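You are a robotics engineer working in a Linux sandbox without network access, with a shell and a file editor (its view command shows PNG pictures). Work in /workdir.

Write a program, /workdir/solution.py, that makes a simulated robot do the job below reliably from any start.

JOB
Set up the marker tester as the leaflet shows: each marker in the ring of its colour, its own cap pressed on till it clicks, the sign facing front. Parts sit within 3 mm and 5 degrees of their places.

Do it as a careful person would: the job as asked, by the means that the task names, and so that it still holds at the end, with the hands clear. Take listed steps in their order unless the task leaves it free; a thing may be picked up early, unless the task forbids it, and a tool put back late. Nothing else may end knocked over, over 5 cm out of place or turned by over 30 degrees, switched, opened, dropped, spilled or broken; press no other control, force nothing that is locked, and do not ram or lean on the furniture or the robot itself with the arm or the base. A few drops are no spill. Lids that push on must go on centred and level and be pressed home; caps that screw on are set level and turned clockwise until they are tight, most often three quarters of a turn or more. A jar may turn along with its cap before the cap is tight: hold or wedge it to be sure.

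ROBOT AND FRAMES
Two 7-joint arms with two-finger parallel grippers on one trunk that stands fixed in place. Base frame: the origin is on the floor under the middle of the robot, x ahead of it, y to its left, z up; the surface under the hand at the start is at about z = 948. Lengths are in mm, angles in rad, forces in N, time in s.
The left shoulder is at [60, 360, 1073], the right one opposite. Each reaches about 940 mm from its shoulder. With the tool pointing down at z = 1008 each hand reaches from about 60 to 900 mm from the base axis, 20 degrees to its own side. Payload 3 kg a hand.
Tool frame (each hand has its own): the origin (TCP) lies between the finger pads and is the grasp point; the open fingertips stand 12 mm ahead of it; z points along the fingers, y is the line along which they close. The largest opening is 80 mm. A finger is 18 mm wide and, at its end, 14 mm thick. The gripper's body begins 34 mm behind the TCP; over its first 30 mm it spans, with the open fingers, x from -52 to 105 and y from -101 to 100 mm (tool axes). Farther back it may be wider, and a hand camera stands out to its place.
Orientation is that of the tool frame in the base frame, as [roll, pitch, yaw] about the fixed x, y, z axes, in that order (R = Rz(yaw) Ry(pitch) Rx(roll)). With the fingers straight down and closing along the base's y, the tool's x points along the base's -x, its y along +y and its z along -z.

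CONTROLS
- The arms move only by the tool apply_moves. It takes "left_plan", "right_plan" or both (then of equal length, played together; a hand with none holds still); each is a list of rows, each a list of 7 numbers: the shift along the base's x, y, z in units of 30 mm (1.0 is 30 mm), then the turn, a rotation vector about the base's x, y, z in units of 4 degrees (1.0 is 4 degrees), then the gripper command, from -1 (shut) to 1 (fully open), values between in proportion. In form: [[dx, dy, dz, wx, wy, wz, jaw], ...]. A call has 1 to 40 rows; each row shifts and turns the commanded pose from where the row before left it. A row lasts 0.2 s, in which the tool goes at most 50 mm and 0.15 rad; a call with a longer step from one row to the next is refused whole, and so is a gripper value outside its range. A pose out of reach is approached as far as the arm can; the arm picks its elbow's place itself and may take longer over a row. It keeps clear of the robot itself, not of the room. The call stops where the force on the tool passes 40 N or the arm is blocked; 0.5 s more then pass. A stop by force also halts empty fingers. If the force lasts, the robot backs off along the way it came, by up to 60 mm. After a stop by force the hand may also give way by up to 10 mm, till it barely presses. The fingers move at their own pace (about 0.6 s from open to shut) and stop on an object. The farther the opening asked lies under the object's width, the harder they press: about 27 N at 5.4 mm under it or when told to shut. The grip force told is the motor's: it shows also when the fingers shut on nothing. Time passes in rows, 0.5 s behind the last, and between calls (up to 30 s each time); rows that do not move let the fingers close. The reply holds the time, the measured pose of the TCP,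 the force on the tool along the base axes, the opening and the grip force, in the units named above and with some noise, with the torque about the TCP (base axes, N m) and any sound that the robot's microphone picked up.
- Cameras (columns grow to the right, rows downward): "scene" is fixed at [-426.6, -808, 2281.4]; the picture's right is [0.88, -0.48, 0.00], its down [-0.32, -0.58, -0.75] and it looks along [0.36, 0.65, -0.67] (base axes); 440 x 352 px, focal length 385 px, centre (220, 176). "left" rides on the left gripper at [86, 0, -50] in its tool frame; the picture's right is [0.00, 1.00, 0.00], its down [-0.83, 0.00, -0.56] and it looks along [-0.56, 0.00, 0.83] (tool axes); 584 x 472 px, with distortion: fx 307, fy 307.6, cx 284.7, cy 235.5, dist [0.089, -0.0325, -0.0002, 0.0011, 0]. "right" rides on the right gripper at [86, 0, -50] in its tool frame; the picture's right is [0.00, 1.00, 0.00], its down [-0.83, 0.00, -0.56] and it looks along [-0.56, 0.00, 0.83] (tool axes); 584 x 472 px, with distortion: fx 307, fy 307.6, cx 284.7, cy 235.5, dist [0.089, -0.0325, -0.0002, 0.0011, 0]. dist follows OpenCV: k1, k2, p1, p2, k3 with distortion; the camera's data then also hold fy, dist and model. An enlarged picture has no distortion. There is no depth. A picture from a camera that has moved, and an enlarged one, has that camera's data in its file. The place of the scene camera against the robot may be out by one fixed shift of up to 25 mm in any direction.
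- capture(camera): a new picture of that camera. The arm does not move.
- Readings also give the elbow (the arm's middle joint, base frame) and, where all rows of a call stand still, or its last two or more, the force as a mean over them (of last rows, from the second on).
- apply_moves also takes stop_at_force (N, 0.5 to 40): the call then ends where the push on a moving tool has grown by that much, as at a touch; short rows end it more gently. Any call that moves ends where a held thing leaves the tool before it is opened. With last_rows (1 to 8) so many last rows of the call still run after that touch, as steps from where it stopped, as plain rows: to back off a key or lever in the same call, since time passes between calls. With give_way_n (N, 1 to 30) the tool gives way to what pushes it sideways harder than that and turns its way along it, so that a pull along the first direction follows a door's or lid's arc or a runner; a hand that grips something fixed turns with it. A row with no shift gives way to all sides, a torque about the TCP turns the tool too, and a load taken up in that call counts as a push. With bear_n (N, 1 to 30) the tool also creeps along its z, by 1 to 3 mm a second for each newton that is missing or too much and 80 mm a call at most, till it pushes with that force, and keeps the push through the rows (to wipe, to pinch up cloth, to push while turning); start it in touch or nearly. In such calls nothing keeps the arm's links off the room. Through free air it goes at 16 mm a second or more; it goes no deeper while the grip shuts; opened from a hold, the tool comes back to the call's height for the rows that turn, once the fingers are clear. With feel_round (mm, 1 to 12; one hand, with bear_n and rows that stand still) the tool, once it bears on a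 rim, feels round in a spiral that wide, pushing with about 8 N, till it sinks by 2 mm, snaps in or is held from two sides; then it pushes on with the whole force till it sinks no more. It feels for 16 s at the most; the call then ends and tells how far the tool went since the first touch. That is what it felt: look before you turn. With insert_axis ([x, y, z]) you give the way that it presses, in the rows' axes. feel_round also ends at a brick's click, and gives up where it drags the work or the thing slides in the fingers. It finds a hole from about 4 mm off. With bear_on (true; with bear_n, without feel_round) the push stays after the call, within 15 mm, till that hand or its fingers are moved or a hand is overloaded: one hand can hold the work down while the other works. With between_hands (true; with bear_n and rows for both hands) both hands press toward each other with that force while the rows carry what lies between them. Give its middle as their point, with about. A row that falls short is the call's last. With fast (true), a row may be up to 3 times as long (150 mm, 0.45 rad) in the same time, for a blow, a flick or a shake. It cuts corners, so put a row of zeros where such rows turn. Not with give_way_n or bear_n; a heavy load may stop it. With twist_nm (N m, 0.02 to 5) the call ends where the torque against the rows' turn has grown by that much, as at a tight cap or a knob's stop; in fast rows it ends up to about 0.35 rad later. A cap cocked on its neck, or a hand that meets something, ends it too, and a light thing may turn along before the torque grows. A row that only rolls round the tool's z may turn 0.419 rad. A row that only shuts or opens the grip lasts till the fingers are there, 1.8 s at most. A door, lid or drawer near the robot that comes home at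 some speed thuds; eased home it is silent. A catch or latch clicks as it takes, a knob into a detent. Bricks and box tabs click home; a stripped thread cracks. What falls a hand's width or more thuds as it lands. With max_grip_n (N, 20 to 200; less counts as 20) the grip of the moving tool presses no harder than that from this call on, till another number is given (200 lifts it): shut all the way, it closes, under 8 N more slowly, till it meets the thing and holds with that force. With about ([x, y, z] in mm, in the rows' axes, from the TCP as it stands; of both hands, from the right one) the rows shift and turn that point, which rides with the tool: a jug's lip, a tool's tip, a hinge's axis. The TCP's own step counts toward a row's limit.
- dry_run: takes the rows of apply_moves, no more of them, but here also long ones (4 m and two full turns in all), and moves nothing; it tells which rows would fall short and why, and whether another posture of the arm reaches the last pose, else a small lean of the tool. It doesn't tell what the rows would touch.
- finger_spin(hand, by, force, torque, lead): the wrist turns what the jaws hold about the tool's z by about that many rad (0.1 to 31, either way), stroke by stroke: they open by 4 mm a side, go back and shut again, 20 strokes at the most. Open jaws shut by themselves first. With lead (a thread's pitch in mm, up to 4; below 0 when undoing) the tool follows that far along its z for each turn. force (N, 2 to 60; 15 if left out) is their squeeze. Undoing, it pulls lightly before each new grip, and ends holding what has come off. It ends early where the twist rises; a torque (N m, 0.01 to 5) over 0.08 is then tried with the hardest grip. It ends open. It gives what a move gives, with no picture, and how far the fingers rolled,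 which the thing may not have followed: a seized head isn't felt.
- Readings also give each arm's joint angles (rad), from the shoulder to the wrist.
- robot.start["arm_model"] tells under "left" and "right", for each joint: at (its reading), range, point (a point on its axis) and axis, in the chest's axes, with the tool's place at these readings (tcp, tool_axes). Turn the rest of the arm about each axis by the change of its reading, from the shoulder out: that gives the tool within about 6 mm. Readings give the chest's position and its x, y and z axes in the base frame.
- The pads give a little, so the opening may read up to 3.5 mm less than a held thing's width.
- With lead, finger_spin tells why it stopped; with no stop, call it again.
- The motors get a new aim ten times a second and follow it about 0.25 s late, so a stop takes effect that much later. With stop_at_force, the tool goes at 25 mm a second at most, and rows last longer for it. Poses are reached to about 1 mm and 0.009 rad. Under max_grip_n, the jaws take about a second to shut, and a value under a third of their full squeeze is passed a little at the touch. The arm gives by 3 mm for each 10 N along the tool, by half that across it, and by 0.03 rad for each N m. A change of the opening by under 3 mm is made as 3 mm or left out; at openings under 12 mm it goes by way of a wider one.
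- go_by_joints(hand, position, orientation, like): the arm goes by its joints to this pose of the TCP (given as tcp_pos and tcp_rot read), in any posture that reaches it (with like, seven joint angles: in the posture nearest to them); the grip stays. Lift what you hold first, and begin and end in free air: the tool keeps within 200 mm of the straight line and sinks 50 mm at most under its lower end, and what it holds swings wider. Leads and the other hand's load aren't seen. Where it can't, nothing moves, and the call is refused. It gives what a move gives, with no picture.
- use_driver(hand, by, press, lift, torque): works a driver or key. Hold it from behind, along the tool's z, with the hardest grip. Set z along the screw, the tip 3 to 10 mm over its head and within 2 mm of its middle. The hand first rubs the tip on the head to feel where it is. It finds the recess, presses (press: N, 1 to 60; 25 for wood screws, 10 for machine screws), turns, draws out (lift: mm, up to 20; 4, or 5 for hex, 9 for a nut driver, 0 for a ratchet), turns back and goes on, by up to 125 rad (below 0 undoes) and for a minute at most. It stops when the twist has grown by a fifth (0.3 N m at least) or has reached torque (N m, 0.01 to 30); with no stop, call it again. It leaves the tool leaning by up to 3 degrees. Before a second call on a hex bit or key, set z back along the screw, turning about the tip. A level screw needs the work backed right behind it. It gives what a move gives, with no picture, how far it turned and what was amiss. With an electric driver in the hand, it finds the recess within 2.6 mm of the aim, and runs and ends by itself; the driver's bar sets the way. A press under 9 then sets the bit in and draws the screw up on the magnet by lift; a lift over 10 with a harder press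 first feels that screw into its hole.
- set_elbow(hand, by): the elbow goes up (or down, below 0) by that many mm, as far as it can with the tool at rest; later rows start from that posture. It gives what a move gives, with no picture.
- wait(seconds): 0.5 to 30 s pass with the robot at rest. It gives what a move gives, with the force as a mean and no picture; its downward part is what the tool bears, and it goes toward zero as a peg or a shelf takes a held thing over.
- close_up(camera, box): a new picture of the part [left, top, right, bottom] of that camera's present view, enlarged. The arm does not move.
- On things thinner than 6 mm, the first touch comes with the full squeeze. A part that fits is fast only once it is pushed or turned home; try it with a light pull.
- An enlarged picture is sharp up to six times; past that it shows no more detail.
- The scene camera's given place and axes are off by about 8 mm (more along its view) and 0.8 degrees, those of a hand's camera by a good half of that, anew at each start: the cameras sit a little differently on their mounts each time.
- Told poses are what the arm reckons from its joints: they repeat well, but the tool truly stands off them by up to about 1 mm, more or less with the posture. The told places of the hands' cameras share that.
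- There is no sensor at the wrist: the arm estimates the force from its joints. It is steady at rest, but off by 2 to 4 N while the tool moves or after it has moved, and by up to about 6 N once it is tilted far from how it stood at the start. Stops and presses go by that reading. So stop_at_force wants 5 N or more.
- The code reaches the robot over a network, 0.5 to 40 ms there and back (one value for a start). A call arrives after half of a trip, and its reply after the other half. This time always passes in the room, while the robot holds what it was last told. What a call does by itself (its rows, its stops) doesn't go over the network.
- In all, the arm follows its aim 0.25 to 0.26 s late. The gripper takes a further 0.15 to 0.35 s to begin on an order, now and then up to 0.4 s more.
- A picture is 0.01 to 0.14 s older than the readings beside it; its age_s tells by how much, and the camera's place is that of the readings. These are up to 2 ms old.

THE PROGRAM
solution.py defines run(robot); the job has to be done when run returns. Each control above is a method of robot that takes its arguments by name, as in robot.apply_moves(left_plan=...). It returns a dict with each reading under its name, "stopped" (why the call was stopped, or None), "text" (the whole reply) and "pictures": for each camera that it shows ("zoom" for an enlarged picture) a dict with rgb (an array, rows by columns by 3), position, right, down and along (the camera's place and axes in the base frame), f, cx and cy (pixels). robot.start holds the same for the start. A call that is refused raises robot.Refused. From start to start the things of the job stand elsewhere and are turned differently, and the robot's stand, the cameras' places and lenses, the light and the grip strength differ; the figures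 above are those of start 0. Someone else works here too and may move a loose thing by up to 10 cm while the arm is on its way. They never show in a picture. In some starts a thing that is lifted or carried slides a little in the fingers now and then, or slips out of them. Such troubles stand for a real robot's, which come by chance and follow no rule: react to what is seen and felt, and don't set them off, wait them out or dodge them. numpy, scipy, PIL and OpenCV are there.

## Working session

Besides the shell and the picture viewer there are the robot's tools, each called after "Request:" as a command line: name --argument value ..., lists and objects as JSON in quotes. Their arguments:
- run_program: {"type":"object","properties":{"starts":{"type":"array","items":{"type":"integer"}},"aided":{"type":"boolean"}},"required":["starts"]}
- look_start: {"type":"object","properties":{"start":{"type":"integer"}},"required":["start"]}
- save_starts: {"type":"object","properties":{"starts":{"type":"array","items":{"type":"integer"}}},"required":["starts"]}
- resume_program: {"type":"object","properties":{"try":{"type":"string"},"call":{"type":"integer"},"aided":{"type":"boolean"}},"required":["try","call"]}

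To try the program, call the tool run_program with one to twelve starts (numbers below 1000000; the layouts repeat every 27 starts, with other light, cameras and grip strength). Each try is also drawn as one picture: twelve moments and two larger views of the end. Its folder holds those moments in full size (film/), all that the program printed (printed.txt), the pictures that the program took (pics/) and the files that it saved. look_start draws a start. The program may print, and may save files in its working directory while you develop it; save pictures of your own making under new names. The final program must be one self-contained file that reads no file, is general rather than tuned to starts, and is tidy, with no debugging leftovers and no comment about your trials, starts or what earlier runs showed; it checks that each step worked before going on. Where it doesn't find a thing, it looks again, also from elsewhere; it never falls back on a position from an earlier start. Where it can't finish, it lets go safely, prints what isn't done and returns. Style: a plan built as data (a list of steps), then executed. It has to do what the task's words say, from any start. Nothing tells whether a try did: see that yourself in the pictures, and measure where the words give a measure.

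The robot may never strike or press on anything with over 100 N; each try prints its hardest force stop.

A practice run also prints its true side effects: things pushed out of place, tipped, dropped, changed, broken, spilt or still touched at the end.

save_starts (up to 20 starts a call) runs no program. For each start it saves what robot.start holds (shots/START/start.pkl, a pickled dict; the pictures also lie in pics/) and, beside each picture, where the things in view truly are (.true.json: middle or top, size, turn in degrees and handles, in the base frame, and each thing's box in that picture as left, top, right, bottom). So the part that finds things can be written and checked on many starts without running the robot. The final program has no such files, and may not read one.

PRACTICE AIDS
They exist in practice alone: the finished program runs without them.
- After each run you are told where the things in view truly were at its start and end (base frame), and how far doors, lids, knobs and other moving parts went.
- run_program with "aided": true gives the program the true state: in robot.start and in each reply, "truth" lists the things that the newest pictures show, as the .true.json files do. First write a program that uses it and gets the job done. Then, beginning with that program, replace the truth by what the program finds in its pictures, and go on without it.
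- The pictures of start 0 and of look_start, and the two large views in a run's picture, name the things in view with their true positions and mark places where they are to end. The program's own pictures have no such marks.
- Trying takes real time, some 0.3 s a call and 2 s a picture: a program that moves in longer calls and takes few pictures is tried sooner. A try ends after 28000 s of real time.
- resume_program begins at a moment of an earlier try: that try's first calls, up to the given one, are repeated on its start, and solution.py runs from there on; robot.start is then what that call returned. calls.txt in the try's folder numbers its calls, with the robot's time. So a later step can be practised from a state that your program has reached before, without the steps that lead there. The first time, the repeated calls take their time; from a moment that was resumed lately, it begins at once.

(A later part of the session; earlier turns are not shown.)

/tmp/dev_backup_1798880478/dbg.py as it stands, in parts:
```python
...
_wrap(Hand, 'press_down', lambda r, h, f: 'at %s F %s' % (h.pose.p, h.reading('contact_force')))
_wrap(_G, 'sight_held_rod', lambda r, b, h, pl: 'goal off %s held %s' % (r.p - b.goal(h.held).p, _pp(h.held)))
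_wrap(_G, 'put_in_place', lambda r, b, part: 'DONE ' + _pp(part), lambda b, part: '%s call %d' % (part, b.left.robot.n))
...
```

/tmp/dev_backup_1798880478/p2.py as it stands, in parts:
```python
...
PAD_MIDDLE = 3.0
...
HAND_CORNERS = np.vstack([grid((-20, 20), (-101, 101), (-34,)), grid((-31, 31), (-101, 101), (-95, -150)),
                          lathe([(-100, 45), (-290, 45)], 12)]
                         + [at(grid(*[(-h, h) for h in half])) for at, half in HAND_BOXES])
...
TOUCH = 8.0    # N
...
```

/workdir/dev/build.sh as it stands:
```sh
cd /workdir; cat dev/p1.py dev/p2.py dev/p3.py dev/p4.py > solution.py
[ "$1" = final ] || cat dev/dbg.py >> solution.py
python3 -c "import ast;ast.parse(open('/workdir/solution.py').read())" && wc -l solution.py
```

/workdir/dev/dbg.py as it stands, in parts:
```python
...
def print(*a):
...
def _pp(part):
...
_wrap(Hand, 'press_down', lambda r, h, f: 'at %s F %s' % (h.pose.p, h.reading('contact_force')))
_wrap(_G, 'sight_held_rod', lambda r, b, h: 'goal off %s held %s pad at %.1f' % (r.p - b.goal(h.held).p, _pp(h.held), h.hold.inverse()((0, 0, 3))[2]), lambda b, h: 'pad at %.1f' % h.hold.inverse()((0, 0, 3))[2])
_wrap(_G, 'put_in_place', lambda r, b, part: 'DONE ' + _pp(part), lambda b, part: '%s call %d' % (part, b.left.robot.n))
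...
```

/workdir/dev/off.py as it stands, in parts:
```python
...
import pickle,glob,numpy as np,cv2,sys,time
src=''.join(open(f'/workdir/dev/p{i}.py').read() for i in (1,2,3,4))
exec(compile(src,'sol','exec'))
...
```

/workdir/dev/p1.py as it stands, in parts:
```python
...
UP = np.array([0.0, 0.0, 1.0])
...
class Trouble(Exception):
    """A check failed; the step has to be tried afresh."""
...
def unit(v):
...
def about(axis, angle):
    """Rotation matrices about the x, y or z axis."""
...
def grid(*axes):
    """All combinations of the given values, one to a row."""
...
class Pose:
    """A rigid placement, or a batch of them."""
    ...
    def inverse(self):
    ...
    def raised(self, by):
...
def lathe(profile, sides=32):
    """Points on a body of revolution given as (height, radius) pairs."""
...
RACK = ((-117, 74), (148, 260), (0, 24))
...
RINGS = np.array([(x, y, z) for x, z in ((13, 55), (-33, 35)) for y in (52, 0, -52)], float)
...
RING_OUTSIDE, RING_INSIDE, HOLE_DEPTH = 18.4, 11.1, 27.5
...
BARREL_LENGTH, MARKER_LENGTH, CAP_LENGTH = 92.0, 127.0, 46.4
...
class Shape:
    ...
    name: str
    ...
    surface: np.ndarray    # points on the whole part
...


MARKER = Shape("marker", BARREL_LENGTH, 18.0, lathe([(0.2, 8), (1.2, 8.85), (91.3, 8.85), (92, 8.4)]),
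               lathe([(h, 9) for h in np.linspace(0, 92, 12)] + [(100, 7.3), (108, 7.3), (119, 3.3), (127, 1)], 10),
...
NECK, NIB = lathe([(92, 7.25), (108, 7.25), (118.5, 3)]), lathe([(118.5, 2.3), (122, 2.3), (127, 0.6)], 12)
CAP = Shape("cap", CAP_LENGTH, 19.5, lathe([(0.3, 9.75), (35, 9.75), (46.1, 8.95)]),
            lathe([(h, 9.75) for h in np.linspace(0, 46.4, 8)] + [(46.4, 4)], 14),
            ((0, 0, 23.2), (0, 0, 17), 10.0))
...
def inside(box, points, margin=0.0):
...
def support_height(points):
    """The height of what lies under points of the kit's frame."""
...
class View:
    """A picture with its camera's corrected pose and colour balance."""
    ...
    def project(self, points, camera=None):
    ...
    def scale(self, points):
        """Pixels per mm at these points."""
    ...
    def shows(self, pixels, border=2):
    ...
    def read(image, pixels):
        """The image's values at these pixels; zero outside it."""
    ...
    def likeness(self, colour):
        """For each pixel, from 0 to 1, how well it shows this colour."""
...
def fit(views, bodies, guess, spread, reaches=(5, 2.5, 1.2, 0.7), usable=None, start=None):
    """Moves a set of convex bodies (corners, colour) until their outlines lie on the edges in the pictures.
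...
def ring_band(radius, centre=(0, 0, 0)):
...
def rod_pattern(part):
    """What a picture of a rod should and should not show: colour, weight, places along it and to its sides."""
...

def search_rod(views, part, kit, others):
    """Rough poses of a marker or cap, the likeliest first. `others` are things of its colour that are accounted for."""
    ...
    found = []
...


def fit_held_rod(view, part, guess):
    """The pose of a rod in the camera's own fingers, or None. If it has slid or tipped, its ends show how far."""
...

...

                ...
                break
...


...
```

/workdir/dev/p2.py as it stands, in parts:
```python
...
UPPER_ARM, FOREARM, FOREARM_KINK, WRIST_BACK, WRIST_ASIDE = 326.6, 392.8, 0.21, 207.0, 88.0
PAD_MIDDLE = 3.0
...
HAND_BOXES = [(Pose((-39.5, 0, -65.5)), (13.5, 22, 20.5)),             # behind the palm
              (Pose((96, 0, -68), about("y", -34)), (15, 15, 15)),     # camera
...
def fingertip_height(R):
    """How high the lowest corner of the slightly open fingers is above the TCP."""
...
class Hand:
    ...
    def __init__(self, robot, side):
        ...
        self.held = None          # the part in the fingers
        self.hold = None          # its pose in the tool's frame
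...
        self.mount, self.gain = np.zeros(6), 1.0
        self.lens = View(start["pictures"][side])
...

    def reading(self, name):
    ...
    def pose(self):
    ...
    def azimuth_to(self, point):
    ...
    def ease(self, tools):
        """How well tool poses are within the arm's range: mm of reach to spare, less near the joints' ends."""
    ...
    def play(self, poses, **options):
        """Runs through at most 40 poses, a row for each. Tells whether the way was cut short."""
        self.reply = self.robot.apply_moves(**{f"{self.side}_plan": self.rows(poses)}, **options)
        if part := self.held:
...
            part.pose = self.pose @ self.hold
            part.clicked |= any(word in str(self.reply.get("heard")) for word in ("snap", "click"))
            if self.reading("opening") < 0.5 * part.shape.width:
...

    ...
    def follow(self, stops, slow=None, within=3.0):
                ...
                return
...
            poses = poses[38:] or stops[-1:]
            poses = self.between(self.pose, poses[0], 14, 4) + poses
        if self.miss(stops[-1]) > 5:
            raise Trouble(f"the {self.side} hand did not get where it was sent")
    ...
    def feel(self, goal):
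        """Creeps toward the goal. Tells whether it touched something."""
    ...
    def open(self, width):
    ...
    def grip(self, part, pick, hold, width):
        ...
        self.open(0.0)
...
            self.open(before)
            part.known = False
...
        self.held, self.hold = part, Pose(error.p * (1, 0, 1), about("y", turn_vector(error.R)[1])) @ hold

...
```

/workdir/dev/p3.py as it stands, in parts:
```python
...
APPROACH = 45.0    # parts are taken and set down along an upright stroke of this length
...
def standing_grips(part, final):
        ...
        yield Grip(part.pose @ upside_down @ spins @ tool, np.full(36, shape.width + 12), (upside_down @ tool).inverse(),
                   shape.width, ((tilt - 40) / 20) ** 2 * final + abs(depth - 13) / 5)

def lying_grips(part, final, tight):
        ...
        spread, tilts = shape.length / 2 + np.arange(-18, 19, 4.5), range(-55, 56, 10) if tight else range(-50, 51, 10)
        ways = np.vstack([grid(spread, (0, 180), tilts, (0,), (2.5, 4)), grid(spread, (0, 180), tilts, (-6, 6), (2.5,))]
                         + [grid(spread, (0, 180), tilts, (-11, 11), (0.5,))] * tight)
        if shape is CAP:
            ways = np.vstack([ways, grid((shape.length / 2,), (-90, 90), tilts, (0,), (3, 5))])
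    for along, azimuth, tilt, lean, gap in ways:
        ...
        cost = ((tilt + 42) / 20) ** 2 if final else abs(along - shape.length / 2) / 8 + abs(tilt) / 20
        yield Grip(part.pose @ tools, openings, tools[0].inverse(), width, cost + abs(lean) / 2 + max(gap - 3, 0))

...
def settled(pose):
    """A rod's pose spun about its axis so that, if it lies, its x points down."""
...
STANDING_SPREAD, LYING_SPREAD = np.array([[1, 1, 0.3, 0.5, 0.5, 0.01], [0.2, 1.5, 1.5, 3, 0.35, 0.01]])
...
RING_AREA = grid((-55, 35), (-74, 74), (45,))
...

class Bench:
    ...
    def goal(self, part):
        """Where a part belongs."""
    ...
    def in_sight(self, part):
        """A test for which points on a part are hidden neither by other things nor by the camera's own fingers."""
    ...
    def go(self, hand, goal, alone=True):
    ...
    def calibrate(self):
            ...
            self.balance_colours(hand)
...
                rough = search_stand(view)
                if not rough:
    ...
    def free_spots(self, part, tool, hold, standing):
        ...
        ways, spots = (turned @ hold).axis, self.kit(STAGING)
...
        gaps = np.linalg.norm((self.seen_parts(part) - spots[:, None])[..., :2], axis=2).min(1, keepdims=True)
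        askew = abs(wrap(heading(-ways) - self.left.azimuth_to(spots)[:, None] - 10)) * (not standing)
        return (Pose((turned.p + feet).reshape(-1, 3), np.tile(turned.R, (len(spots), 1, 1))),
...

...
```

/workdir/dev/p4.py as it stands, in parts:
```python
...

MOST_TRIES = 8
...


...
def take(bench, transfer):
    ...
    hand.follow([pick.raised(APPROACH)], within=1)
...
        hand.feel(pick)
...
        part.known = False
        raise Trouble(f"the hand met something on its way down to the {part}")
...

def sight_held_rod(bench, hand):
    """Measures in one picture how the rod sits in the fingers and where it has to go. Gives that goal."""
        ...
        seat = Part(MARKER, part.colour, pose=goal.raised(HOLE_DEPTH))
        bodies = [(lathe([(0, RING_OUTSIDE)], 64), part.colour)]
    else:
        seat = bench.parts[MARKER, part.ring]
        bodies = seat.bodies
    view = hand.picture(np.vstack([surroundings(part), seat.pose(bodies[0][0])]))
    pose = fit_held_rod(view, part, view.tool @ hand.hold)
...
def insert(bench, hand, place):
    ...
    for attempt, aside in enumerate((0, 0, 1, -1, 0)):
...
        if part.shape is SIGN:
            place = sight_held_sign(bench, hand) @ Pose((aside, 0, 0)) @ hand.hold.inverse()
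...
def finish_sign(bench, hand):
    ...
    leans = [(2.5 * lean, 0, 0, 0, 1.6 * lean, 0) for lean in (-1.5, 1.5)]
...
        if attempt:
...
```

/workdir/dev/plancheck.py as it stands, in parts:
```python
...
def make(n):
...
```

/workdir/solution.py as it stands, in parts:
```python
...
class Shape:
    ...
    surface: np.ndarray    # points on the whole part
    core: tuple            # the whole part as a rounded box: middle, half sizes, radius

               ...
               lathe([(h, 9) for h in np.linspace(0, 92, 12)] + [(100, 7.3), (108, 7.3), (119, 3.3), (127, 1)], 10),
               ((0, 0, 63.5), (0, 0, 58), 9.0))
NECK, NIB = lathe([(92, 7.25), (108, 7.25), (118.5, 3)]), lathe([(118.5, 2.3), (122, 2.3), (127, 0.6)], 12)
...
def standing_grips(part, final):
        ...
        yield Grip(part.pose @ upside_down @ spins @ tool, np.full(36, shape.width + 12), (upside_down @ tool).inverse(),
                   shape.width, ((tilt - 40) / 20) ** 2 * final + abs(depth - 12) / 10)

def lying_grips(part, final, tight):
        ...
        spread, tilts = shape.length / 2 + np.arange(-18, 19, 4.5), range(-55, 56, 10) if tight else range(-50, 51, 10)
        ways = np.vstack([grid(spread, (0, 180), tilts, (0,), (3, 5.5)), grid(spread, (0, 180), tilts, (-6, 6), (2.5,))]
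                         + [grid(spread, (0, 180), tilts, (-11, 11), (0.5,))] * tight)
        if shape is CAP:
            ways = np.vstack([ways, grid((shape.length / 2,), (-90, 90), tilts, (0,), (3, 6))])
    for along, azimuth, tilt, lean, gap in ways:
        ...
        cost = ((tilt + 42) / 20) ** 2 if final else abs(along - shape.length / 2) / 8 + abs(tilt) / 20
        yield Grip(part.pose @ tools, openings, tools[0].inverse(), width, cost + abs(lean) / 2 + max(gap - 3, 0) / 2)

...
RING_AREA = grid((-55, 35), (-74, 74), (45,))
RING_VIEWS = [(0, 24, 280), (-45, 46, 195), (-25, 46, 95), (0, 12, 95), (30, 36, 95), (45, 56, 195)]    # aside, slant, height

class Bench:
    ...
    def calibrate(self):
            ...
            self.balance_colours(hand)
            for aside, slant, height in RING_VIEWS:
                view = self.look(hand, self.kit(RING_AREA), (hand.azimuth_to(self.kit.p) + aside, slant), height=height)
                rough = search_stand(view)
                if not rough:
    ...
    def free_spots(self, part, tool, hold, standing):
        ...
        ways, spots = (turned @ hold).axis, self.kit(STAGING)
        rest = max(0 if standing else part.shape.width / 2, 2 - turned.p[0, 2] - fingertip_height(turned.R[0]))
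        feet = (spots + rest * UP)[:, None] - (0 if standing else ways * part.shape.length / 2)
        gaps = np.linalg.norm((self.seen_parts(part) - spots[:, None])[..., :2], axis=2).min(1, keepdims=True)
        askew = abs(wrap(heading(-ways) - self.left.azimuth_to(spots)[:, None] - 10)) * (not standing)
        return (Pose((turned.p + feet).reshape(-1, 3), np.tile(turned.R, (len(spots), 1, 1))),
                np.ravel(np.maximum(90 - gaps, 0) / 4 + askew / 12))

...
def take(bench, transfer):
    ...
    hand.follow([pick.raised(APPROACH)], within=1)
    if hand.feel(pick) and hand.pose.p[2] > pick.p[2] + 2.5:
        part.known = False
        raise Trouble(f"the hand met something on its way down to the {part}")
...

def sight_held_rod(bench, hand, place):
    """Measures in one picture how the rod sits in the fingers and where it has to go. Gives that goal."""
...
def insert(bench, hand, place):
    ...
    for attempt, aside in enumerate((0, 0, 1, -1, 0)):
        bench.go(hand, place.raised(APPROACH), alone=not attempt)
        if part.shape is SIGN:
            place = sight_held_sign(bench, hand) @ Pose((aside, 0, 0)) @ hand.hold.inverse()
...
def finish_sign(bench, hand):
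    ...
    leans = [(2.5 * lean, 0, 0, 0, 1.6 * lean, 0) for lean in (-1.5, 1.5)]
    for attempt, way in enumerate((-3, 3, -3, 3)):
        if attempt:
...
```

```bash
cd /workdir; mkdir -p dev/bak020 && cp dev/p?.py dev/bak020/; python3 - <<'E'
import re
def sub(f,a,b):
    s=open(f).read(); assert s.count(a)==1,(f,a,s.count(a)); open(f,'w').write(s.replace(a,b))
p1,p2,p3,p4=[f'dev/p{i}.py' for i in (1,2,3,4)]
# marker core with room for sliding
sub(p1,"    core: tuple            # the whole part as a rounded box: middle, half sizes, radius",
       "    core: tuple            # the room that it needs when carried, as a rounded box: middle, half sizes, radius")
sub(p1,"((0, 0, 63.5), (0, 0, 58), 9.0))","((0, 0, 58.5), (0, 0, 63), 9.0))")
# neck detection, force check
sub(p2,"""        self.hold = None          # its pose in the tool's frame
""","""        self.hold = None          # its pose in the tool's frame
        self.gap = None           # the opening with which it was taken
""")
sub(p2,"""        if part := self.held:
            part.pose = self.pose @ self.hold
""","""        if part := self.held:
            if part.shape is MARKER and self.reading("opening") < self.gap - 2.3:
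                self.hold = self.hold @ Pose((self.hold.inverse()((0, 0, PAD_MIDDLE))[2] - NECK_GRIP) * UP)
            part.pose = self.pose @ self.hold
""")
sub(p2,"PAD_MIDDLE = 3.0\n","PAD_MIDDLE = 3.0\nNECK_GRIP = 106.0    # where the pads are on a marker that has slid off its barrel\n")
sub(p2,"""                return
            poses = poses[38:] or stops[-1:]
""","""                return
            if np.linalg.norm(self.reading("contact_force")) > 2 * TOUCH:
                raise Trouble(f"the {self.side} hand has run into something")
            poses = poses[38:] or stops[-1:]
""")
sub(p2,"""        gap = self.reading("opening")
        if not max(width - 4, width / 2) < gap < width + 3:
            self.open(before)
            part.known = False
            raise Trouble(f"the fingers shut to {gap} mm on the {part}")
""","""        self.gap = self.reading("opening")
        if not max(width - 4, width / 2) < self.gap < width + 3:
            self.open(before)
            part.known = False
            raise Trouble(f"the fingers shut to {self.gap} mm on the {part}")
""")
# grips
sub(p3,"((tilt - 40) / 20) ** 2 * final + abs(depth - 12) / 10)","((tilt - 40) / 20) ** 2 * final + abs(depth - 13) / 5)")
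sub(p3,"grid(spread, (0, 180), tilts, (0,), (3, 5.5))","grid(spread, (0, 180), tilts, (0,), (2.5, 4))")
sub(p3,"grid((shape.length / 2,), (-90, 90), tilts, (0,), (3, 6))","grid((shape.length / 2,), (-90, 90), tilts, (0,), (3, 5))")
sub(p3,"cost + abs(lean) / 2 + max(gap - 3, 0) / 2)","cost + abs(lean) / 2 + max(gap - 3, 0))")
sub(p3,"""        rest = max(0 if standing else part.shape.width / 2, 2 - turned.p[0, 2] - fingertip_height(turned.R[0]))
        feet = (spots + rest * UP)[:, None] - (0 if standing else ways * part.shape.length / 2)
""","""        rest = 0 if standing else part.shape.width / 2
        drop = max(2 - rest - turned.p[0, 2] - min(fingertip_height(turned.R[0]), *HAND_CORNERS @ turned.R[0, 2]), 0)
        feet = (spots + (rest + drop) * UP)[:, None] - (0 if standing else ways * part.shape.length / 2)
""")
sub(p3,"np.ravel(np.maximum(90 - gaps, 0) / 4 + askew / 12))","np.ravel(np.maximum(90 - gaps, 0) / 4 + askew / 12 + 2 * max(drop - 2, 0)))")
# calibration with the rings off to the sides of the picture
sub(p3,"RING_VIEWS = [(0, 24, 280), (-45, 46, 195), (-25, 46, 95), (0, 12, 95), (30, 36, 95), (45, 56, 195)]    # aside, slant, height",
"""RING_VIEWS = [(0, 12, 250, 270), (0, 12, 250, -270), (-45, 46, 195, 0),    # aside, slant, height, further breadth taken in
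              (-25, 46, 95, 0), (0, 12, 95, 0), (30, 36, 95, 0), (45, 56, 195, 0)]""")
sub(p3,"""            for aside, slant, height in RING_VIEWS:
                view = self.look(hand, self.kit(RING_AREA), (hand.azimuth_to(self.kit.p) + aside, slant), height=height)
""","""            for aside, slant, height, breadth in RING_VIEWS:
                frame = self.kit(np.vstack([RING_AREA, RING_AREA + (0, breadth, 0)]))
                view = self.look(hand, frame, (hand.azimuth_to(self.kit.p) + aside, slant), height=height)
""")
# handling
sub(p4,"""    if hand.feel(pick) and hand.pose.p[2] > pick.p[2] + 2.5:
""","""    if not hand.feel(pick) and hand.pose.p[2] > pick.p[2] + 0.7:
        hand.feel(pick)
    if hand.pose.p[2] > pick.p[2] + 2.5:
""")
sub(p4,"""        bodies = [(lathe([(0, RING_OUTSIDE)], 64), part.colour)]
        ray = place.R @ (hand.hold.p - hand.eye.p)
        clear_of_ring = HOLE_DEPTH + 38 * -ray[2] / np.hypot(*ray[:2])
        hand.play([place.raised(np.clip(clear_of_ring, APPROACH, APPROACH + 25))] * 2)
""","""        bodies = [(lathe([(0, RING_OUTSIDE)], 64), part.colour)]
""")
sub(p4,"def sight_held_rod(bench, hand, place):","def sight_held_rod(bench, hand):")
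sub(p4,"sight_held_rod(bench, hand, place)","sight_held_rod(bench, hand)")
sub(p4,"""        bench.go(hand, place.raised(APPROACH), alone=not attempt)
""","""        high = part.shape is MARKER and hand.ease(place.raised(MARKER_HOVER)) > 5
        bench.go(hand, place.raised(MARKER_HOVER if high else APPROACH), alone=not attempt)
""")
sub(p4,"MOST_TRIES = 8\n","MOST_TRIES = 8\nMARKER_HOVER = 70.0    # from this height a marker neither hides its ring nor, if it has slid, touches the stand\n")
sub(p4,"for attempt, way in enumerate((-3, 3, -3, 3)):","for attempt, way in enumerate(3 * (-3, 3)):")
sub('dev/dbg.py',"lambda r, b, h, pl: 'goal off %s held %s' % (r.p - b.goal(h.held).p, _pp(h.held)))","lambda r, b, h: 'goal off %s held %s pad at %.1f' % (r.p - b.goal(h.held).p, _pp(h.held), h.hold.inverse()((0, 0, 3))[2]), lambda b, h: 'pad at %.1f' % h.hold.inverse()((0, 0, 3))[2])")
E
python3 /tmp/t1.py | cut -c1-150 | grep marker
```

```text
2 blue marker    right cost  5.5 o30 h 80 | az  50 tilt 40 ease110 room25.6 | az  29 tilt 39 ease 97 room30.0 cost 16.4 ease70 91
2 black marker   left  cost  5.7 o30 h 80 | az -10 tilt 40 ease113 room30.0 | az  10 tilt 39 ease 72 room22.5 cost 14.6 ease70 67
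2 purple marker  left  cost  9.0 o30 h 84 | az -19 tilt 45 ease125 room19.5 | az   0 tilt 44 ease 88 room 7.8 cost 12.8 ease70 88
2 orange marker  left  cost  5.0 o30 h 80 | az -10 tilt 40 ease110 room29.6 | az -19 tilt 39 ease106 room22.0 cost 14.6 ease70 107
2 red marker     left  cost  8.3 o30 h 83 | az   0 tilt 50 ease101 room12.4 | az -40 tilt 49 ease130 room14.1 cost 12.7 ease70 130
2 green marker   left  cost  8.1 o30 h 80 | az -10 tilt 40 ease116 room28.1 | az  20 tilt 39 ease 63 room11.2 cost 14.6 ease70 63
13 blue marker    left  cost  5.6 o30 h 80 | az  19 tilt 39 ease 92 room19.5 | az   9 tilt 39 ease 92 room28.1 cost 14.7 ease70 93
13 black marker   left  cost  5.1 o30 h 80 | az   0 tilt 40 ease118 room30.0 | az  10 tilt 39 ease 84 room22.5 cost 14.7 ease70 85
13 purple marker  left  cost  8.6 o30 h 84 | az -10 tilt 45 ease128 room17.9 | az   0 tilt 44 ease 98 room 7.8 cost 13.7 ease70 99
13 orange marker  left  cost  4.6 o30 h 80 | az   0 tilt 40 ease112 room30.0 | az -10 tilt 39 ease107 room24.8 cost 14.7 ease70 108
13 red marker     left  cost  8.3 o30 h 83 | az   0 tilt 50 ease 75 room12.4 | az -19 tilt 49 ease122 room11.4 cost 13.6 ease70 122
13 green marker   left  cost  7.4 o30 h 80 | az   0 tilt 40 ease117 room28.1 | az  20 tilt 39 ease 73 room11.2 cost 14.7 ease70 74
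5 blue marker    left  cost  5.8 o30 h 80 | az  19 tilt 39 ease 87 room19.5 | az -30 tilt 39 ease129 room21.5 cost 14.7 ease70 129
5 black marker   left  cost  5.3 o30 h 80 | az   0 tilt 40 ease113 room30.0 | az  10 tilt 39 ease 81 room22.5 cost 14.7 ease70 81
5 purple marker  left  cost  8.7 o30 h 84 | az -10 tilt 45 ease123 room17.9 | az   0 tilt 44 ease 95 room 7.8 cost 13.2 ease70 95
5 orange marker  left  cost  4.7 o30 h 80 | az -10 tilt 40 ease118 room29.6 | az  -9 tilt 39 ease103 room24.8 cost 14.7 ease70 104
5 red marker     left  cost  8.3 o30 h 83 | az   0 tilt 50 ease 83 room12.4 | az -19 tilt 49 ease115 room11.4 cost 13.1 ease70 118
5 green marker   left  cost  7.6 o30 h 80 | az   0 tilt 40 ease113 room28.1 | az  20 tilt 39 ease 69 room11.2 cost 14.7 ease70 70
```

```bash
cd /workdir; python3 - <<'E'
def sub(f,a,b):
    s=open(f).read(); assert s.count(a)==1,(f,a,s.count(a)); open(f,'w').write(s.replace(a,b))
p1,p2,p3,p4=[f'dev/p{i}.py' for i in (1,2,3,4)]
sub(p3,"2 * max(drop - 2, 0)))","2 * max(drop - 6, 0)))")
sub(p2,"""                self.hold = self.hold @ Pose((self.hold""","""                self.gap = self.reading("opening")
                self.hold = self.hold @ Pose((self.hold""")
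E
(python3 dev/mc.py 0 40 > /tmp/mcA.txt 2>&1 &) ; ls runs/020_start29/v*.pkl | wc -l; grep -n "find green marker" -A28 runs/020_start29/log.txt | sed -n '30,140p' | grep -v "q0.0\|q0.1" | cut -c1-170 | head -70
```

```text
75
--
255:[  415  944] find green marker
256-[  419  952]    look -> v49 left [ 709.5   54.8 1237.7] az -50 tilt 11 elbow [252.1, 246.0, 1310.9]
257-[  422  956]    look -> v50 left [ 670.6  -28.3 1237.4] az -0 tilt 11 elbow [234.1, 199.9, 1299.0]
260-[  422  957]       fit f111 v[49, 50] green q0.54 m0.59 shift [ 0.  -2.9  2.2] turn [-0.1 -0.   0. ]
262-[  422  957]    refit -> (np.False_, 'green marker at [797.3 -28.  948. ] tilt 90.0 head 0 err [  43.3   14.  -102. ] (tilt 0 yaw -11.0)')
263-[  422  957]       fit f113 v[49, 50] green q0.20 m0.84 shift [  0.3 -19.6  -3.3] turn [-10.3  -0.3   0. ]
265-[  422  957]       fit f115 v[49, 50] green q0.53 m0.60 shift [ 0.9 -3.3  2. ] turn [-0.4 -0.8 -0. ]
267-[  422  957]    refit -> (np.False_, 'green marker at [797.3 -28.  948. ] tilt 90.0 head 0 err [  43.3   14.  -102. ] (tilt 0 yaw -11.0)')
268-[  424  962]    look -> v51 left [ 677.6    9.5 1237.7] az -20 tilt 11 elbow [220.9, 225.0, 1323.0]
269-[  424  963]       fit f117 v[49, 51] green q0.49 m0.66 shift [-1.   3.2 -1. ] turn [2.7 0.5 0. ]
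270-[  424  963]       fit f118 v[49, 51] green q0.38 m0.70 shift [-0.5 -2.7  0.4] turn [-0.3  0.2 -0. ]
271-[  424  963]       fit f119 v[49, 51] green q0.23 m0.84 shift [-0.  -2.8  0.4] turn [-1.1 -0.   0. ]
273-[  424  963]    refit -> (np.False_, 'green marker at [797.3 -28.  948. ] tilt 90.0 head 0 err [  43.3   14.  -102. ] (tilt 0 yaw -11.0)')
274-[  424  963]       fit f121 v[49, 51] green q0.48 m0.66 shift [-5.   4.6 -0.4] turn [3.5 2.7 0. ]
275-[  424  963]       fit f122 v[49, 51] green q0.49 m0.66 shift [-5.9  0.1  7.6] turn [0.8 2.6 0. ]
276-[  424  963]       fit f123 v[49, 51] green q0.24 m0.81 shift [ 1.2 -0.1  0.4] turn [ 0.8 -2.2  0. ]
278-[  424  963]    refit -> (np.False_, 'green marker at [797.3 -28.  948. ] tilt 90.0 head 0 err [  43.3   14.  -102. ] (tilt 0 yaw -11.0)')
279-[  424  964]       fit f125 v[50, 51] green q0.28 m0.81 shift [ 0.8 -2.7 -0.2] turn [-1.5 -0.5 -0. ]
280-[  424  964]       fit f126 v[50, 51] green q0.22 m0.85 shift [ 0.3 -9.2  0.9] turn [-5.1 -0.3  0. ]
281-[  424  964]       fit f127 v[50, 51] green q0.22 m0.88 shift [ 0.1 -5.1 -2.4] turn [-2.8 -0.2  0. ]
283-[  424  964]    refit -> (np.False_, 'green marker at [797.3 -28.  948. ] tilt 90.0 head 0 err [  43.3   14.  -102. ] (tilt 0 yaw -11.0)')
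--
316:[  454 1025] find green marker
317-[  459 1036]    look -> v56 left [ 578.5   60.5 1236.9] az -50 tilt 11 elbow [133.0, 319.0, 1388.8]
318-[  462 1040]    look -> v57 left [ 586.4  -22.9 1173. ] az 0 tilt 11 elbow [159.9, 259.1, 1366.8]
319-[  462 1041]       fit f148 v[56, 57] green q0.26 m0.86 shift [ 0.2  1.1 -0.3] turn [ 0.9 -0.3 -0. ]
320-[  462 1041]       fit f149 v[56, 57] green q0.24 m0.83 shift [ 0.3  2.7 -0.9] turn [ 1.9 -0.4 -0. ]
321-[  462 1041]       fit f150 v[56, 57] green q0.57 m0.54 shift [-0.  -1.  -2.2] turn [ 0.9  0.  -0. ]
323-[  462 1041]    refit -> (np.True_, 'green marker at [659.1 -34.3 967.1] tilt 90.0 head -11 err [  4.1 -11.3 -23.9] (tilt 67 yaw 32.0)')
324-[  462 1041]    find -> green marker at [659.1 -34.3 967.1] tilt 90.0 head -11 err [  4.1 -11.3 -23.9] (tilt 67 yaw 32.0)
325-[  462 1049]    choose_transfer -> green marker final=False left cost 11.7 open 26 pick [642. -31. 977.] az -11 tilt 10 place [611.1 -10.4 977. ] az 159 tilt 10
329-[  474 1064]    refit -> (np.False_, 'green marker at [659.1 -34.3 967.1] tilt 90.0 head -11 err [  4.1 -11.3 -23.9] (tilt 67 yaw 32.0)')
330-[  474 1064] PRINT Trouble: the green marker is no longer where it was
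331-[  474 1064] put_in_place green marker call 318
332:[  474 1064] find green marker
333-[  477 1071]    look -> v59 left [ 570.8   52.3 1236.9] az -50 tilt 11 elbow [131.1, 320.0, 1389.0]
334-[  480 1075]    look -> v60 left [ 579.8  -31.5 1173.2] az 0 tilt 11 elbow [158.1, 259.2, 1368.2]
335-[  480 1075]       fit f155 v[59, 60] green q0.26 m0.82 shift [-0.1 -1.2 -1. ] turn [-0.7  0.  -0. ]
336-[  480 1076]       fit f156 v[59, 60] green q0.25 m0.82 shift [-0.2  2.2 -0.5] turn [-0.9  0.  -0. ]
337-[  480 1076]       fit f157 v[59, 60] green q0.24 m0.83 shift [ 0.1 -9.1 -0. ] turn [-5.4 -0.2  0. ]
339-[  480 1076]    refit -> (np.False_, 'green marker at [659.1 -34.3 967.1] tilt 90.0 head -11 err [  4.1 -11.3 -23.9] (tilt 67 yaw 32.0)')
340-[  480 1076]       fit f159 v[59, 60] green q0.27 m0.81 shift [-0.6 -2.3  2.3] turn [ 0.3 -1.8 -0. ]
341-[  480 1076]       fit f160 v[59, 60] green q0.23 m0.85 shift [-0.7  4.1 -3.8] turn [ 0.9 -1.2  0. ]
342-[  480 1076]       fit f161 v[59, 60] green q0.31 m0.79 shift [  2.2 -12.6   3.4] turn [-6.3 -3.   0. ]
344-[  480 1076]    refit -> (np.False_, 'green marker at [659.1 -34.3 967.1] tilt 90.0 head -11 err [  4.1 -11.3 -23.9] (tilt 67 yaw 32.0)')
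345-[  482 1081]    look -> v61 left [ 619.8  -31.4 1182. ] az -0 tilt -1 elbow [220.1, 219.0, 1320.1]
346-[  482 1081]       fit f163 v[59, 61] green q0.22 m0.83 shift [-0. -3. -1.] turn [-1.5  0.   0. ]
347-[  482 1082]       fit f164 v[59, 61] green q0.22 m0.84 shift [-0.2  2.3  0.8] turn [-0.6  0.1 -0. ]
348-[  482 1082]       fit f165 v[59, 61] green q0.25 m0.82 shift [ 0.   0.4 -1.8] turn [ 0.1 -0.1 -0. ]
350-[  482 1082]    refit -> (np.False_, 'green marker at [659.1 -34.3 967.1] tilt 90.0 head -11 err [  4.1 -11.3 -23.9] (tilt 67 yaw 32.0)')
351-[  482 1082]       fit f167 v[59, 61] green q0.25 m0.83 shift [ 0.  -1.5  1. ] turn [ 0.3 -1.6 -0. ]
352-[  482 1082]       fit f168 v[59, 61] green q0.22 m0.84 shift [1.7 2.9 0.1] turn [ 0.2 -2.9  0. ]
353-[  482 1082]       fit f169 v[59, 61] green q0.28 m0.81 shift [3.6 0.7 1.1] turn [-0.1 -3.6  0. ]
355-[  482 1082]    refit -> (np.False_, 'green marker at [659.1 -34.3 967.1] tilt 90.0 head -11 err [  4.1 -11.3 -23.9] (tilt 67 yaw 32.0)')
356-[  482 1082]       fit f171 v[60, 61] green q0.40 m0.70 shift [ 0.  -2.7  0.2] turn [-3. -0.  0.]
357-[  482 1083]       fit f172 v[60, 61] green q0.36 m0.74 shift [-0.3  2.8  0.2] turn [ 0.5  0.7 -0. ]
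358-[  482 1083]       fit f173 v[60, 61] green q0.73 m0.44 shift [ 0.2 -3.7 -1.5] turn [-3.  -0.1 -0. ]
360-[  482 1083]    refit -> (np.True_, 'green marker at [665.8 -20.7 967.1] tilt 90.0 head 3 err [ 10.8   2.3 -23.9] (tilt 67 yaw 32.0)')
```

```bash
cd /workdir; python3 - <<'E'
def sub(f,a,b):
    s=open(f).read(); assert s.count(a)==1,(f,a,s.count(a)); open(f,'w').write(s.replace(a,b))
p1,p2,p3,p4=[f'dev/p{i}.py' for i in (1,2,3,4)]
s=open(p1).read()
a=s.index('def search_rod'); b=s.index('def fit_held_rod')
new='''def search_rod(views, part, kit, others, leaning):
    """The likeliest rough poses of a marker or cap: standing or lying, or else leaning on something.

    `others` are things of its colour that are accounted for.
    """
    maps = [{colour: view.likeness(colour).copy() for colour in (part.colour, "white")} for view in views]
    for (view, like), corners in itertools.product(zip(views, maps), others):
        if np.all(view.scale(corners) < 30):
            cv2.fillConvexPoly(like[part.colour], cv2.convexHull(np.int32(view.project(corners))), 0.15)
    spots = grid(np.arange(-290, 150, 3), np.arange(-420, 420, 3), (0,))
    floor, anchor = support_height(spots), 0.85 * BARREL_LENGTH if part.shape is MARKER else CAP_LENGTH / 2
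    yaws = range(0, 360 if part.shape is MARKER else 180, 10)
    if leaning:
        options = [([floor + lift for lift in range(12, int(anchor) + 6, 5)], grid(yaws, range(30, 151, 15)))]
    else:
        options = [([floor + part.shape.width / 2], grid(yaws, (90,))),
                   ([np.where(inside(RACK, spots) & (part.shape is MARKER), 0, floor) + anchor], [(0, 0)])]
    found = []
    for heights, turns in options:
        anchors = kit(np.vstack([spots + np.outer(height, UP) for height in heights]))
        pixels = [view.project(anchors) for view in views]
        lit = np.prod([(view.read(cv2.blur(like[part.colour], (9, 9)), at) + 0.1) * view.shows(at)
                       for view, like, at in zip(views, maps, pixels)], 0) ** (1 / len(views))
        anchors = anchors[np.argsort(-lit)[:min(1200, np.sum(lit > 0.2))]]
        for yaw, tilt in turns if len(anchors) else ():
            R = about("z", yaw) @ about("y", tilt)
            axis, score = R[:, 2], 0
            for (view, like), (colour, weight, places) in itertools.product(zip(views, maps), rod_pattern(part)):
                across = unit(np.cross(anchors - view.camera.p, axis))
                points = anchors + (places[:, :1, None] - anchor) * axis + places[:, 1:, None] * across
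                score += weight * view.read(like[colour], view.project(points)).mean(0) / len(views)
            found.append((score.max(), Pose(anchors[score.argmax()] - anchor * axis, R)))
    return [pose for score, pose in sorted(found, key=lambda item: -item[0])[:3] if score > 0.3]


'''
open(p1,'w').write(s[:a]+new+s[b:])
E
cat > dev/findcheck.py <<'E'
import sys,re,glob; A=sys.argv[1:]; sys.argv=['x']
exec(open('/workdir/dev/plancheck.py').read().split("if __name__")[0])
np.set_printoptions(precision=1,suppress=True,linewidth=200)
def load(d,n):
    k=pickle.load(open(f'{d}/v{n:03d}.pkl','rb')); v=View(k['picture'],k['mount'],k['gain']); v.tool=Pose(*k['tool']); v.opening=k['opening']; v.truth=k['truth']; return v
def cases(d):
    L=open(d+'/log.txt').read().split('\n'); cur=None; seen=set()
    m=re.search(r'calibrate -> kit \[(.*?)\] yaw (\S+)','\n'.join(L)); kit=Pose(list(map(float,m[1].split())),about('z',float(m[2])))
    for l in L:
        if m:=re.search(r'\] find (\w+) (marker|cap)',l): cur=m[1],m[2]
        elif 'find ->' in l or 'PRINT' in l: cur=None
        elif cur and (m:=re.search(r'fit f\d+ v\[(\d+), (\d+)\]',l)) and (m[1],m[2]) not in seen:
            seen.add((m[1],m[2])); yield kit,cur,int(m[1]),int(m[2])
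def show(part,f,T):
    mid=f.pose((0,0,63.5 if part.shape is MARKER else 23.2))
    c=[t for t in T if t['name']==('tester marker' if part.shape is MARKER else 'marker cap')]
    t=min(c,key=lambda t:np.linalg.norm(mid-t['centre'])) if c else None
    return 'q%.2f m%.2f tilt%4.0f err %5.1f (t%d)'%(f.quality,f.misfit,np.degrees(np.arccos(f.pose.axis[2])),np.linalg.norm(mid-t['centre']) if t else -1,t['tilt'] if t else -1)
for d in A:
    n=int(d.split('start')[1])%27; b=make(n)
    for kit,(col,kind),i,j in cases(d):
        views=[load(d,i),load(d,j)]; b.kit=kit
        for p in b.parts.values(): p.pose=None; p.known=False
        part=[p for p in b.parts.values() if p.colour==col and p.shape.name==kind][0]
        T=views[0].truth+views[1].truth
        others=[kit(ring_band(RING_OUTSIDE+2,RINGS[part.ring]))]
        o=b.parts[CAP if kind=='marker' else MARKER,part.ring]
        op=b.goal(o) if kind=='cap' else kit@Pose((*CP[col],0)); others.append(op(o.shape.surface))
        out='%s %s %s v%d,%d base%3.0f'%(d[5:],col,kind,i,j,np.degrees(np.arccos(views[0].camera.axis@views[1].camera.axis)))
        for leaning,spread in ((False,None),(True,np.array([3,3,3,6,6,.01]))):
            t0=time.time(); g=search_rod(views,part,kit,others,leaning); t1=time.time()-t0
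            fs=[fit(views,part.bodies,settled(x),spread if leaning else 2.5*(STANDING_SPREAD if abs(x.axis[2])>.7 else LYING_SPREAD),usable=b.in_sight(part)) for x in g]
            out+=' | '+(show(part,max(fs,key=lambda f:f.quality),T) if fs else 'none')+' %.1fs'%t1
        print(out,flush=True)
E
grep -l "\] find .* \(marker\|cap\)" runs/019*/log.txt runs/020*/log.txt | tr '\n' ' '; timeout 500 python3 dev/findcheck.py runs/020_start29
```

```text
runs/019_start13/log.txt runs/019_start17/log.txt runs/019_start2/log.txt runs/019_start20/log.txt runs/019_start5/log.txt runs/019_start8/log.txt runs/020_start29/log.txt runs/020_start31/log.txt runs/020_start36/log.txt runs/020_start37/log.txt runs/020_start40/log.txt runs/020_start45/log.txt runs/020_start46/log.txt 020_start29 green marker v43,44 base 36 | q0.62 m0.55 tilt  89 err   2.3 (t90) 0.1s | q0.64 m0.52 tilt  89 err   3.3 (t90) 1.3s
020_start29 green marker v49,50 base 35 | q0.48 m0.61 tilt  90 err  29.3 (t65) 0.1s | q0.73 m0.40 tilt  65 err   2.1 (t65) 2.6s
020_start29 green marker v49,51 base 21 | q0.52 m0.65 tilt  91 err  26.9 (t65) 0.1s | q0.75 m0.40 tilt  64 err   3.1 (t65) 1.2s
020_start29 green marker v50,51 base 14 | q0.29 m0.79 tilt   2 err  29.1 (t65) 0.1s | q0.77 m0.40 tilt  60 err   6.2 (t65) 1.3s
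020_start29 green marker v52,53 base 35 | q0.50 m0.63 tilt  90 err  31.7 (t65) 0.1s | q0.81 m0.35 tilt  65 err   3.0 (t65) 1.2s
020_start29 green marker v52,54 base 28 | q0.54 m0.66 tilt  91 err  26.7 (t65) 0.1s | q0.81 m0.37 tilt  64 err   1.6 (t65) 2.0s
020_start29 green marker v56,57 base 36 | q0.58 m0.53 tilt  90 err  26.8 (t67) 0.1s | q0.90 m0.31 tilt  66 err   1.4 (t67) 1.3s
020_start29 green marker v59,60 base 36 | q0.29 m0.82 tilt  90 err  48.3 (t0) 0.1s | q0.92 m0.30 tilt  65 err   1.3 (t67) 1.4s
020_start29 green marker v59,61 base 34 | q0.26 m0.84 tilt  90 err  53.1 (t0) 0.2s | q0.91 m0.30 tilt  66 err   1.9 (t67) 1.3s
020_start29 green marker v60,61 base 12 | q0.73 m0.44 tilt  90 err  26.4 (t67) 0.1s | q0.72 m0.48 tilt  55 err  15.4 (t67) 1.3s
```

```bash
cd /workdir; timeout 550 python3 dev/findcheck.py runs/019_start{13,17,2,20,5,8} runs/020_start{31,36,37,45,46} | cut -c1-150; cat /tmp/mcA.txt | grep -c . ; grep FAIL /tmp/mcA.txt
```

```text
019_start13 blue cap v38,39 base 25 | q0.68 m0.48 tilt  90 err   2.1 (t90) 0.0s | q0.83 m0.40 tilt  89 err   1.8 (t90) 0.3s
019_start13 blue cap v41,42 base 25 | q0.70 m0.45 tilt  90 err   2.2 (t90) 0.0s | q0.82 m0.34 tilt  89 err   2.0 (t90) 0.3s
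019_start13 blue cap v44,45 base 25 | q0.71 m0.48 tilt  90 err   2.0 (t90) 0.1s | q0.86 m0.36 tilt  89 err   1.8 (t90) 0.5s
019_start13 blue cap v47,48 base 25 | q0.77 m0.39 tilt  90 err   1.6 (t90) 0.1s | q0.88 m0.32 tilt  88 err   1.8 (t90) 0.5s
019_start13 blue cap v50,51 base 24 | q0.78 m0.35 tilt  91 err   2.1 (t90) 0.1s | q0.82 m0.33 tilt  90 err   2.1 (t90) 0.6s
019_start17 blue cap v40,41 base 33 | q0.89 m0.27 tilt  90 err   1.1 (t90) 0.1s | q0.95 m0.16 tilt  93 err   2.8 (t90) 0.6s
019_start2 blue cap v37,38 base 32 | q0.87 m0.33 tilt  89 err   1.6 (t90) 0.1s | q0.84 m0.28 tilt  86 err   1.6 (t90) 0.3s
019_start2 blue cap v42,43 base 32 | q0.89 m0.31 tilt  89 err   2.2 (t90) 0.0s | q0.91 m0.24 tilt  86 err   1.9 (t90) 0.3s
019_start2 blue cap v46,47 base 32 | q0.92 m0.27 tilt  89 err   1.7 (t90) 0.1s | q0.90 m0.22 tilt  86 err   1.6 (t90) 0.3s
019_start2 blue cap v51,52 base 32 | q0.89 m0.28 tilt  89 err   2.2 (t90) 0.1s | q0.89 m0.23 tilt  86 err   2.1 (t90) 0.4s
019_start2 blue cap v55,56 base 32 | q0.90 m0.28 tilt  89 err   1.7 (t90) 0.1s | q0.88 m0.24 tilt  86 err   1.5 (t90) 0.3s
019_start20 orange cap v50,51 base 33 | q0.66 m0.57 tilt  90 err   1.7 (t90) 0.0s | q0.69 m0.49 tilt  85 err   2.0 (t90) 0.3s
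019_start20 orange cap v59,60 base 35 | q0.16 m0.88 tilt  89 err  74.9 (t0) 0.1s | q0.19 m0.85 tilt  35 err  62.2 (t0) 0.4s
019_start20 orange cap v62,63 base 35 | q0.16 m0.88 tilt   1 err  59.9 (t0) 0.1s | q0.16 m0.88 tilt  32 err  62.7 (t0) 0.9s
019_start20 orange cap v65,66 base 35 | q0.15 m0.89 tilt  90 err  76.8 (t0) 0.1s | q0.20 m0.86 tilt  31 err  61.3 (t0) 0.5s
019_start20 orange cap v68,69 base 35 | q0.18 m0.87 tilt  90 err  74.9 (t0) 0.1s | q0.17 m0.87 tilt  30 err  62.4 (t0) 0.4s
019_start5 red cap v55,56 base 33 | q0.89 m0.25 tilt  90 err   1.3 (t90) 0.0s | q0.87 m0.26 tilt  91 err   1.0 (t90) 0.3s
019_start8 purple cap v33,34 base 33 | q0.82 m0.36 tilt  89 err   1.9 (t90) 0.1s | q0.81 m0.36 tilt  88 err   2.1 (t90) 0.5s
019_start8 purple cap v43,44 base 33 | q0.90 m0.31 tilt  90 err   0.6 (t90) 0.1s | q0.91 m0.23 tilt  89 err   1.1 (t90) 0.5s
020_start31 red cap v55,56 base 35 | q0.94 m0.20 tilt  90 err   2.5 (t90) 0.1s | q0.94 m0.20 tilt  90 err   2.7 (t90) 0.7s
020_start36 blue cap v43,44 base 32 | q0.82 m0.28 tilt  90 err   0.9 (t90) 0.1s | q0.84 m0.28 tilt  90 err   0.9 (t90) 0.5s
020_start36 red cap v63,64 base 35 | q0.94 m0.22 tilt  90 err   1.1 (t90) 0.0s | q0.94 m0.21 tilt  88 err   1.5 (t90) 0.4s
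020_start37 orange cap v51,52 base 33 | q0.82 m0.27 tilt  90 err   1.0 (t90) 0.0s | q0.90 m0.19 tilt  89 err   1.3 (t90) 0.6s
19
  18 L10 blue   x 863 y-165 (kit  122 -225) h  52 | CLEAR r c9 o31 FAIL there is no room to take the blue cap 3sTraceback (most recent call last):
  File "/workdir/dev/findcheck.py", line 22, in <module>
    views=[load(d,i),load(d,j)]; b.kit=kit
           ~~~~^^^^^
  File "/workdir/dev/findcheck.py", line 5, in load
    k=pickle.load(open(f'{d}/v{n:03d}.pkl','rb')); v=View(k['picture'],k['mount'],k['gain']); v.tool=Pose(*k['tool']); v.opening=k['opening']; v.truth=k['truth']; return v
                  ~~~~^^^^^^^^^^^^^^^^^^^^^^^^^^
FileNotFoundError: [Errno 2] No such file or directory: 'runs/020_start45/v037.pkl'
```

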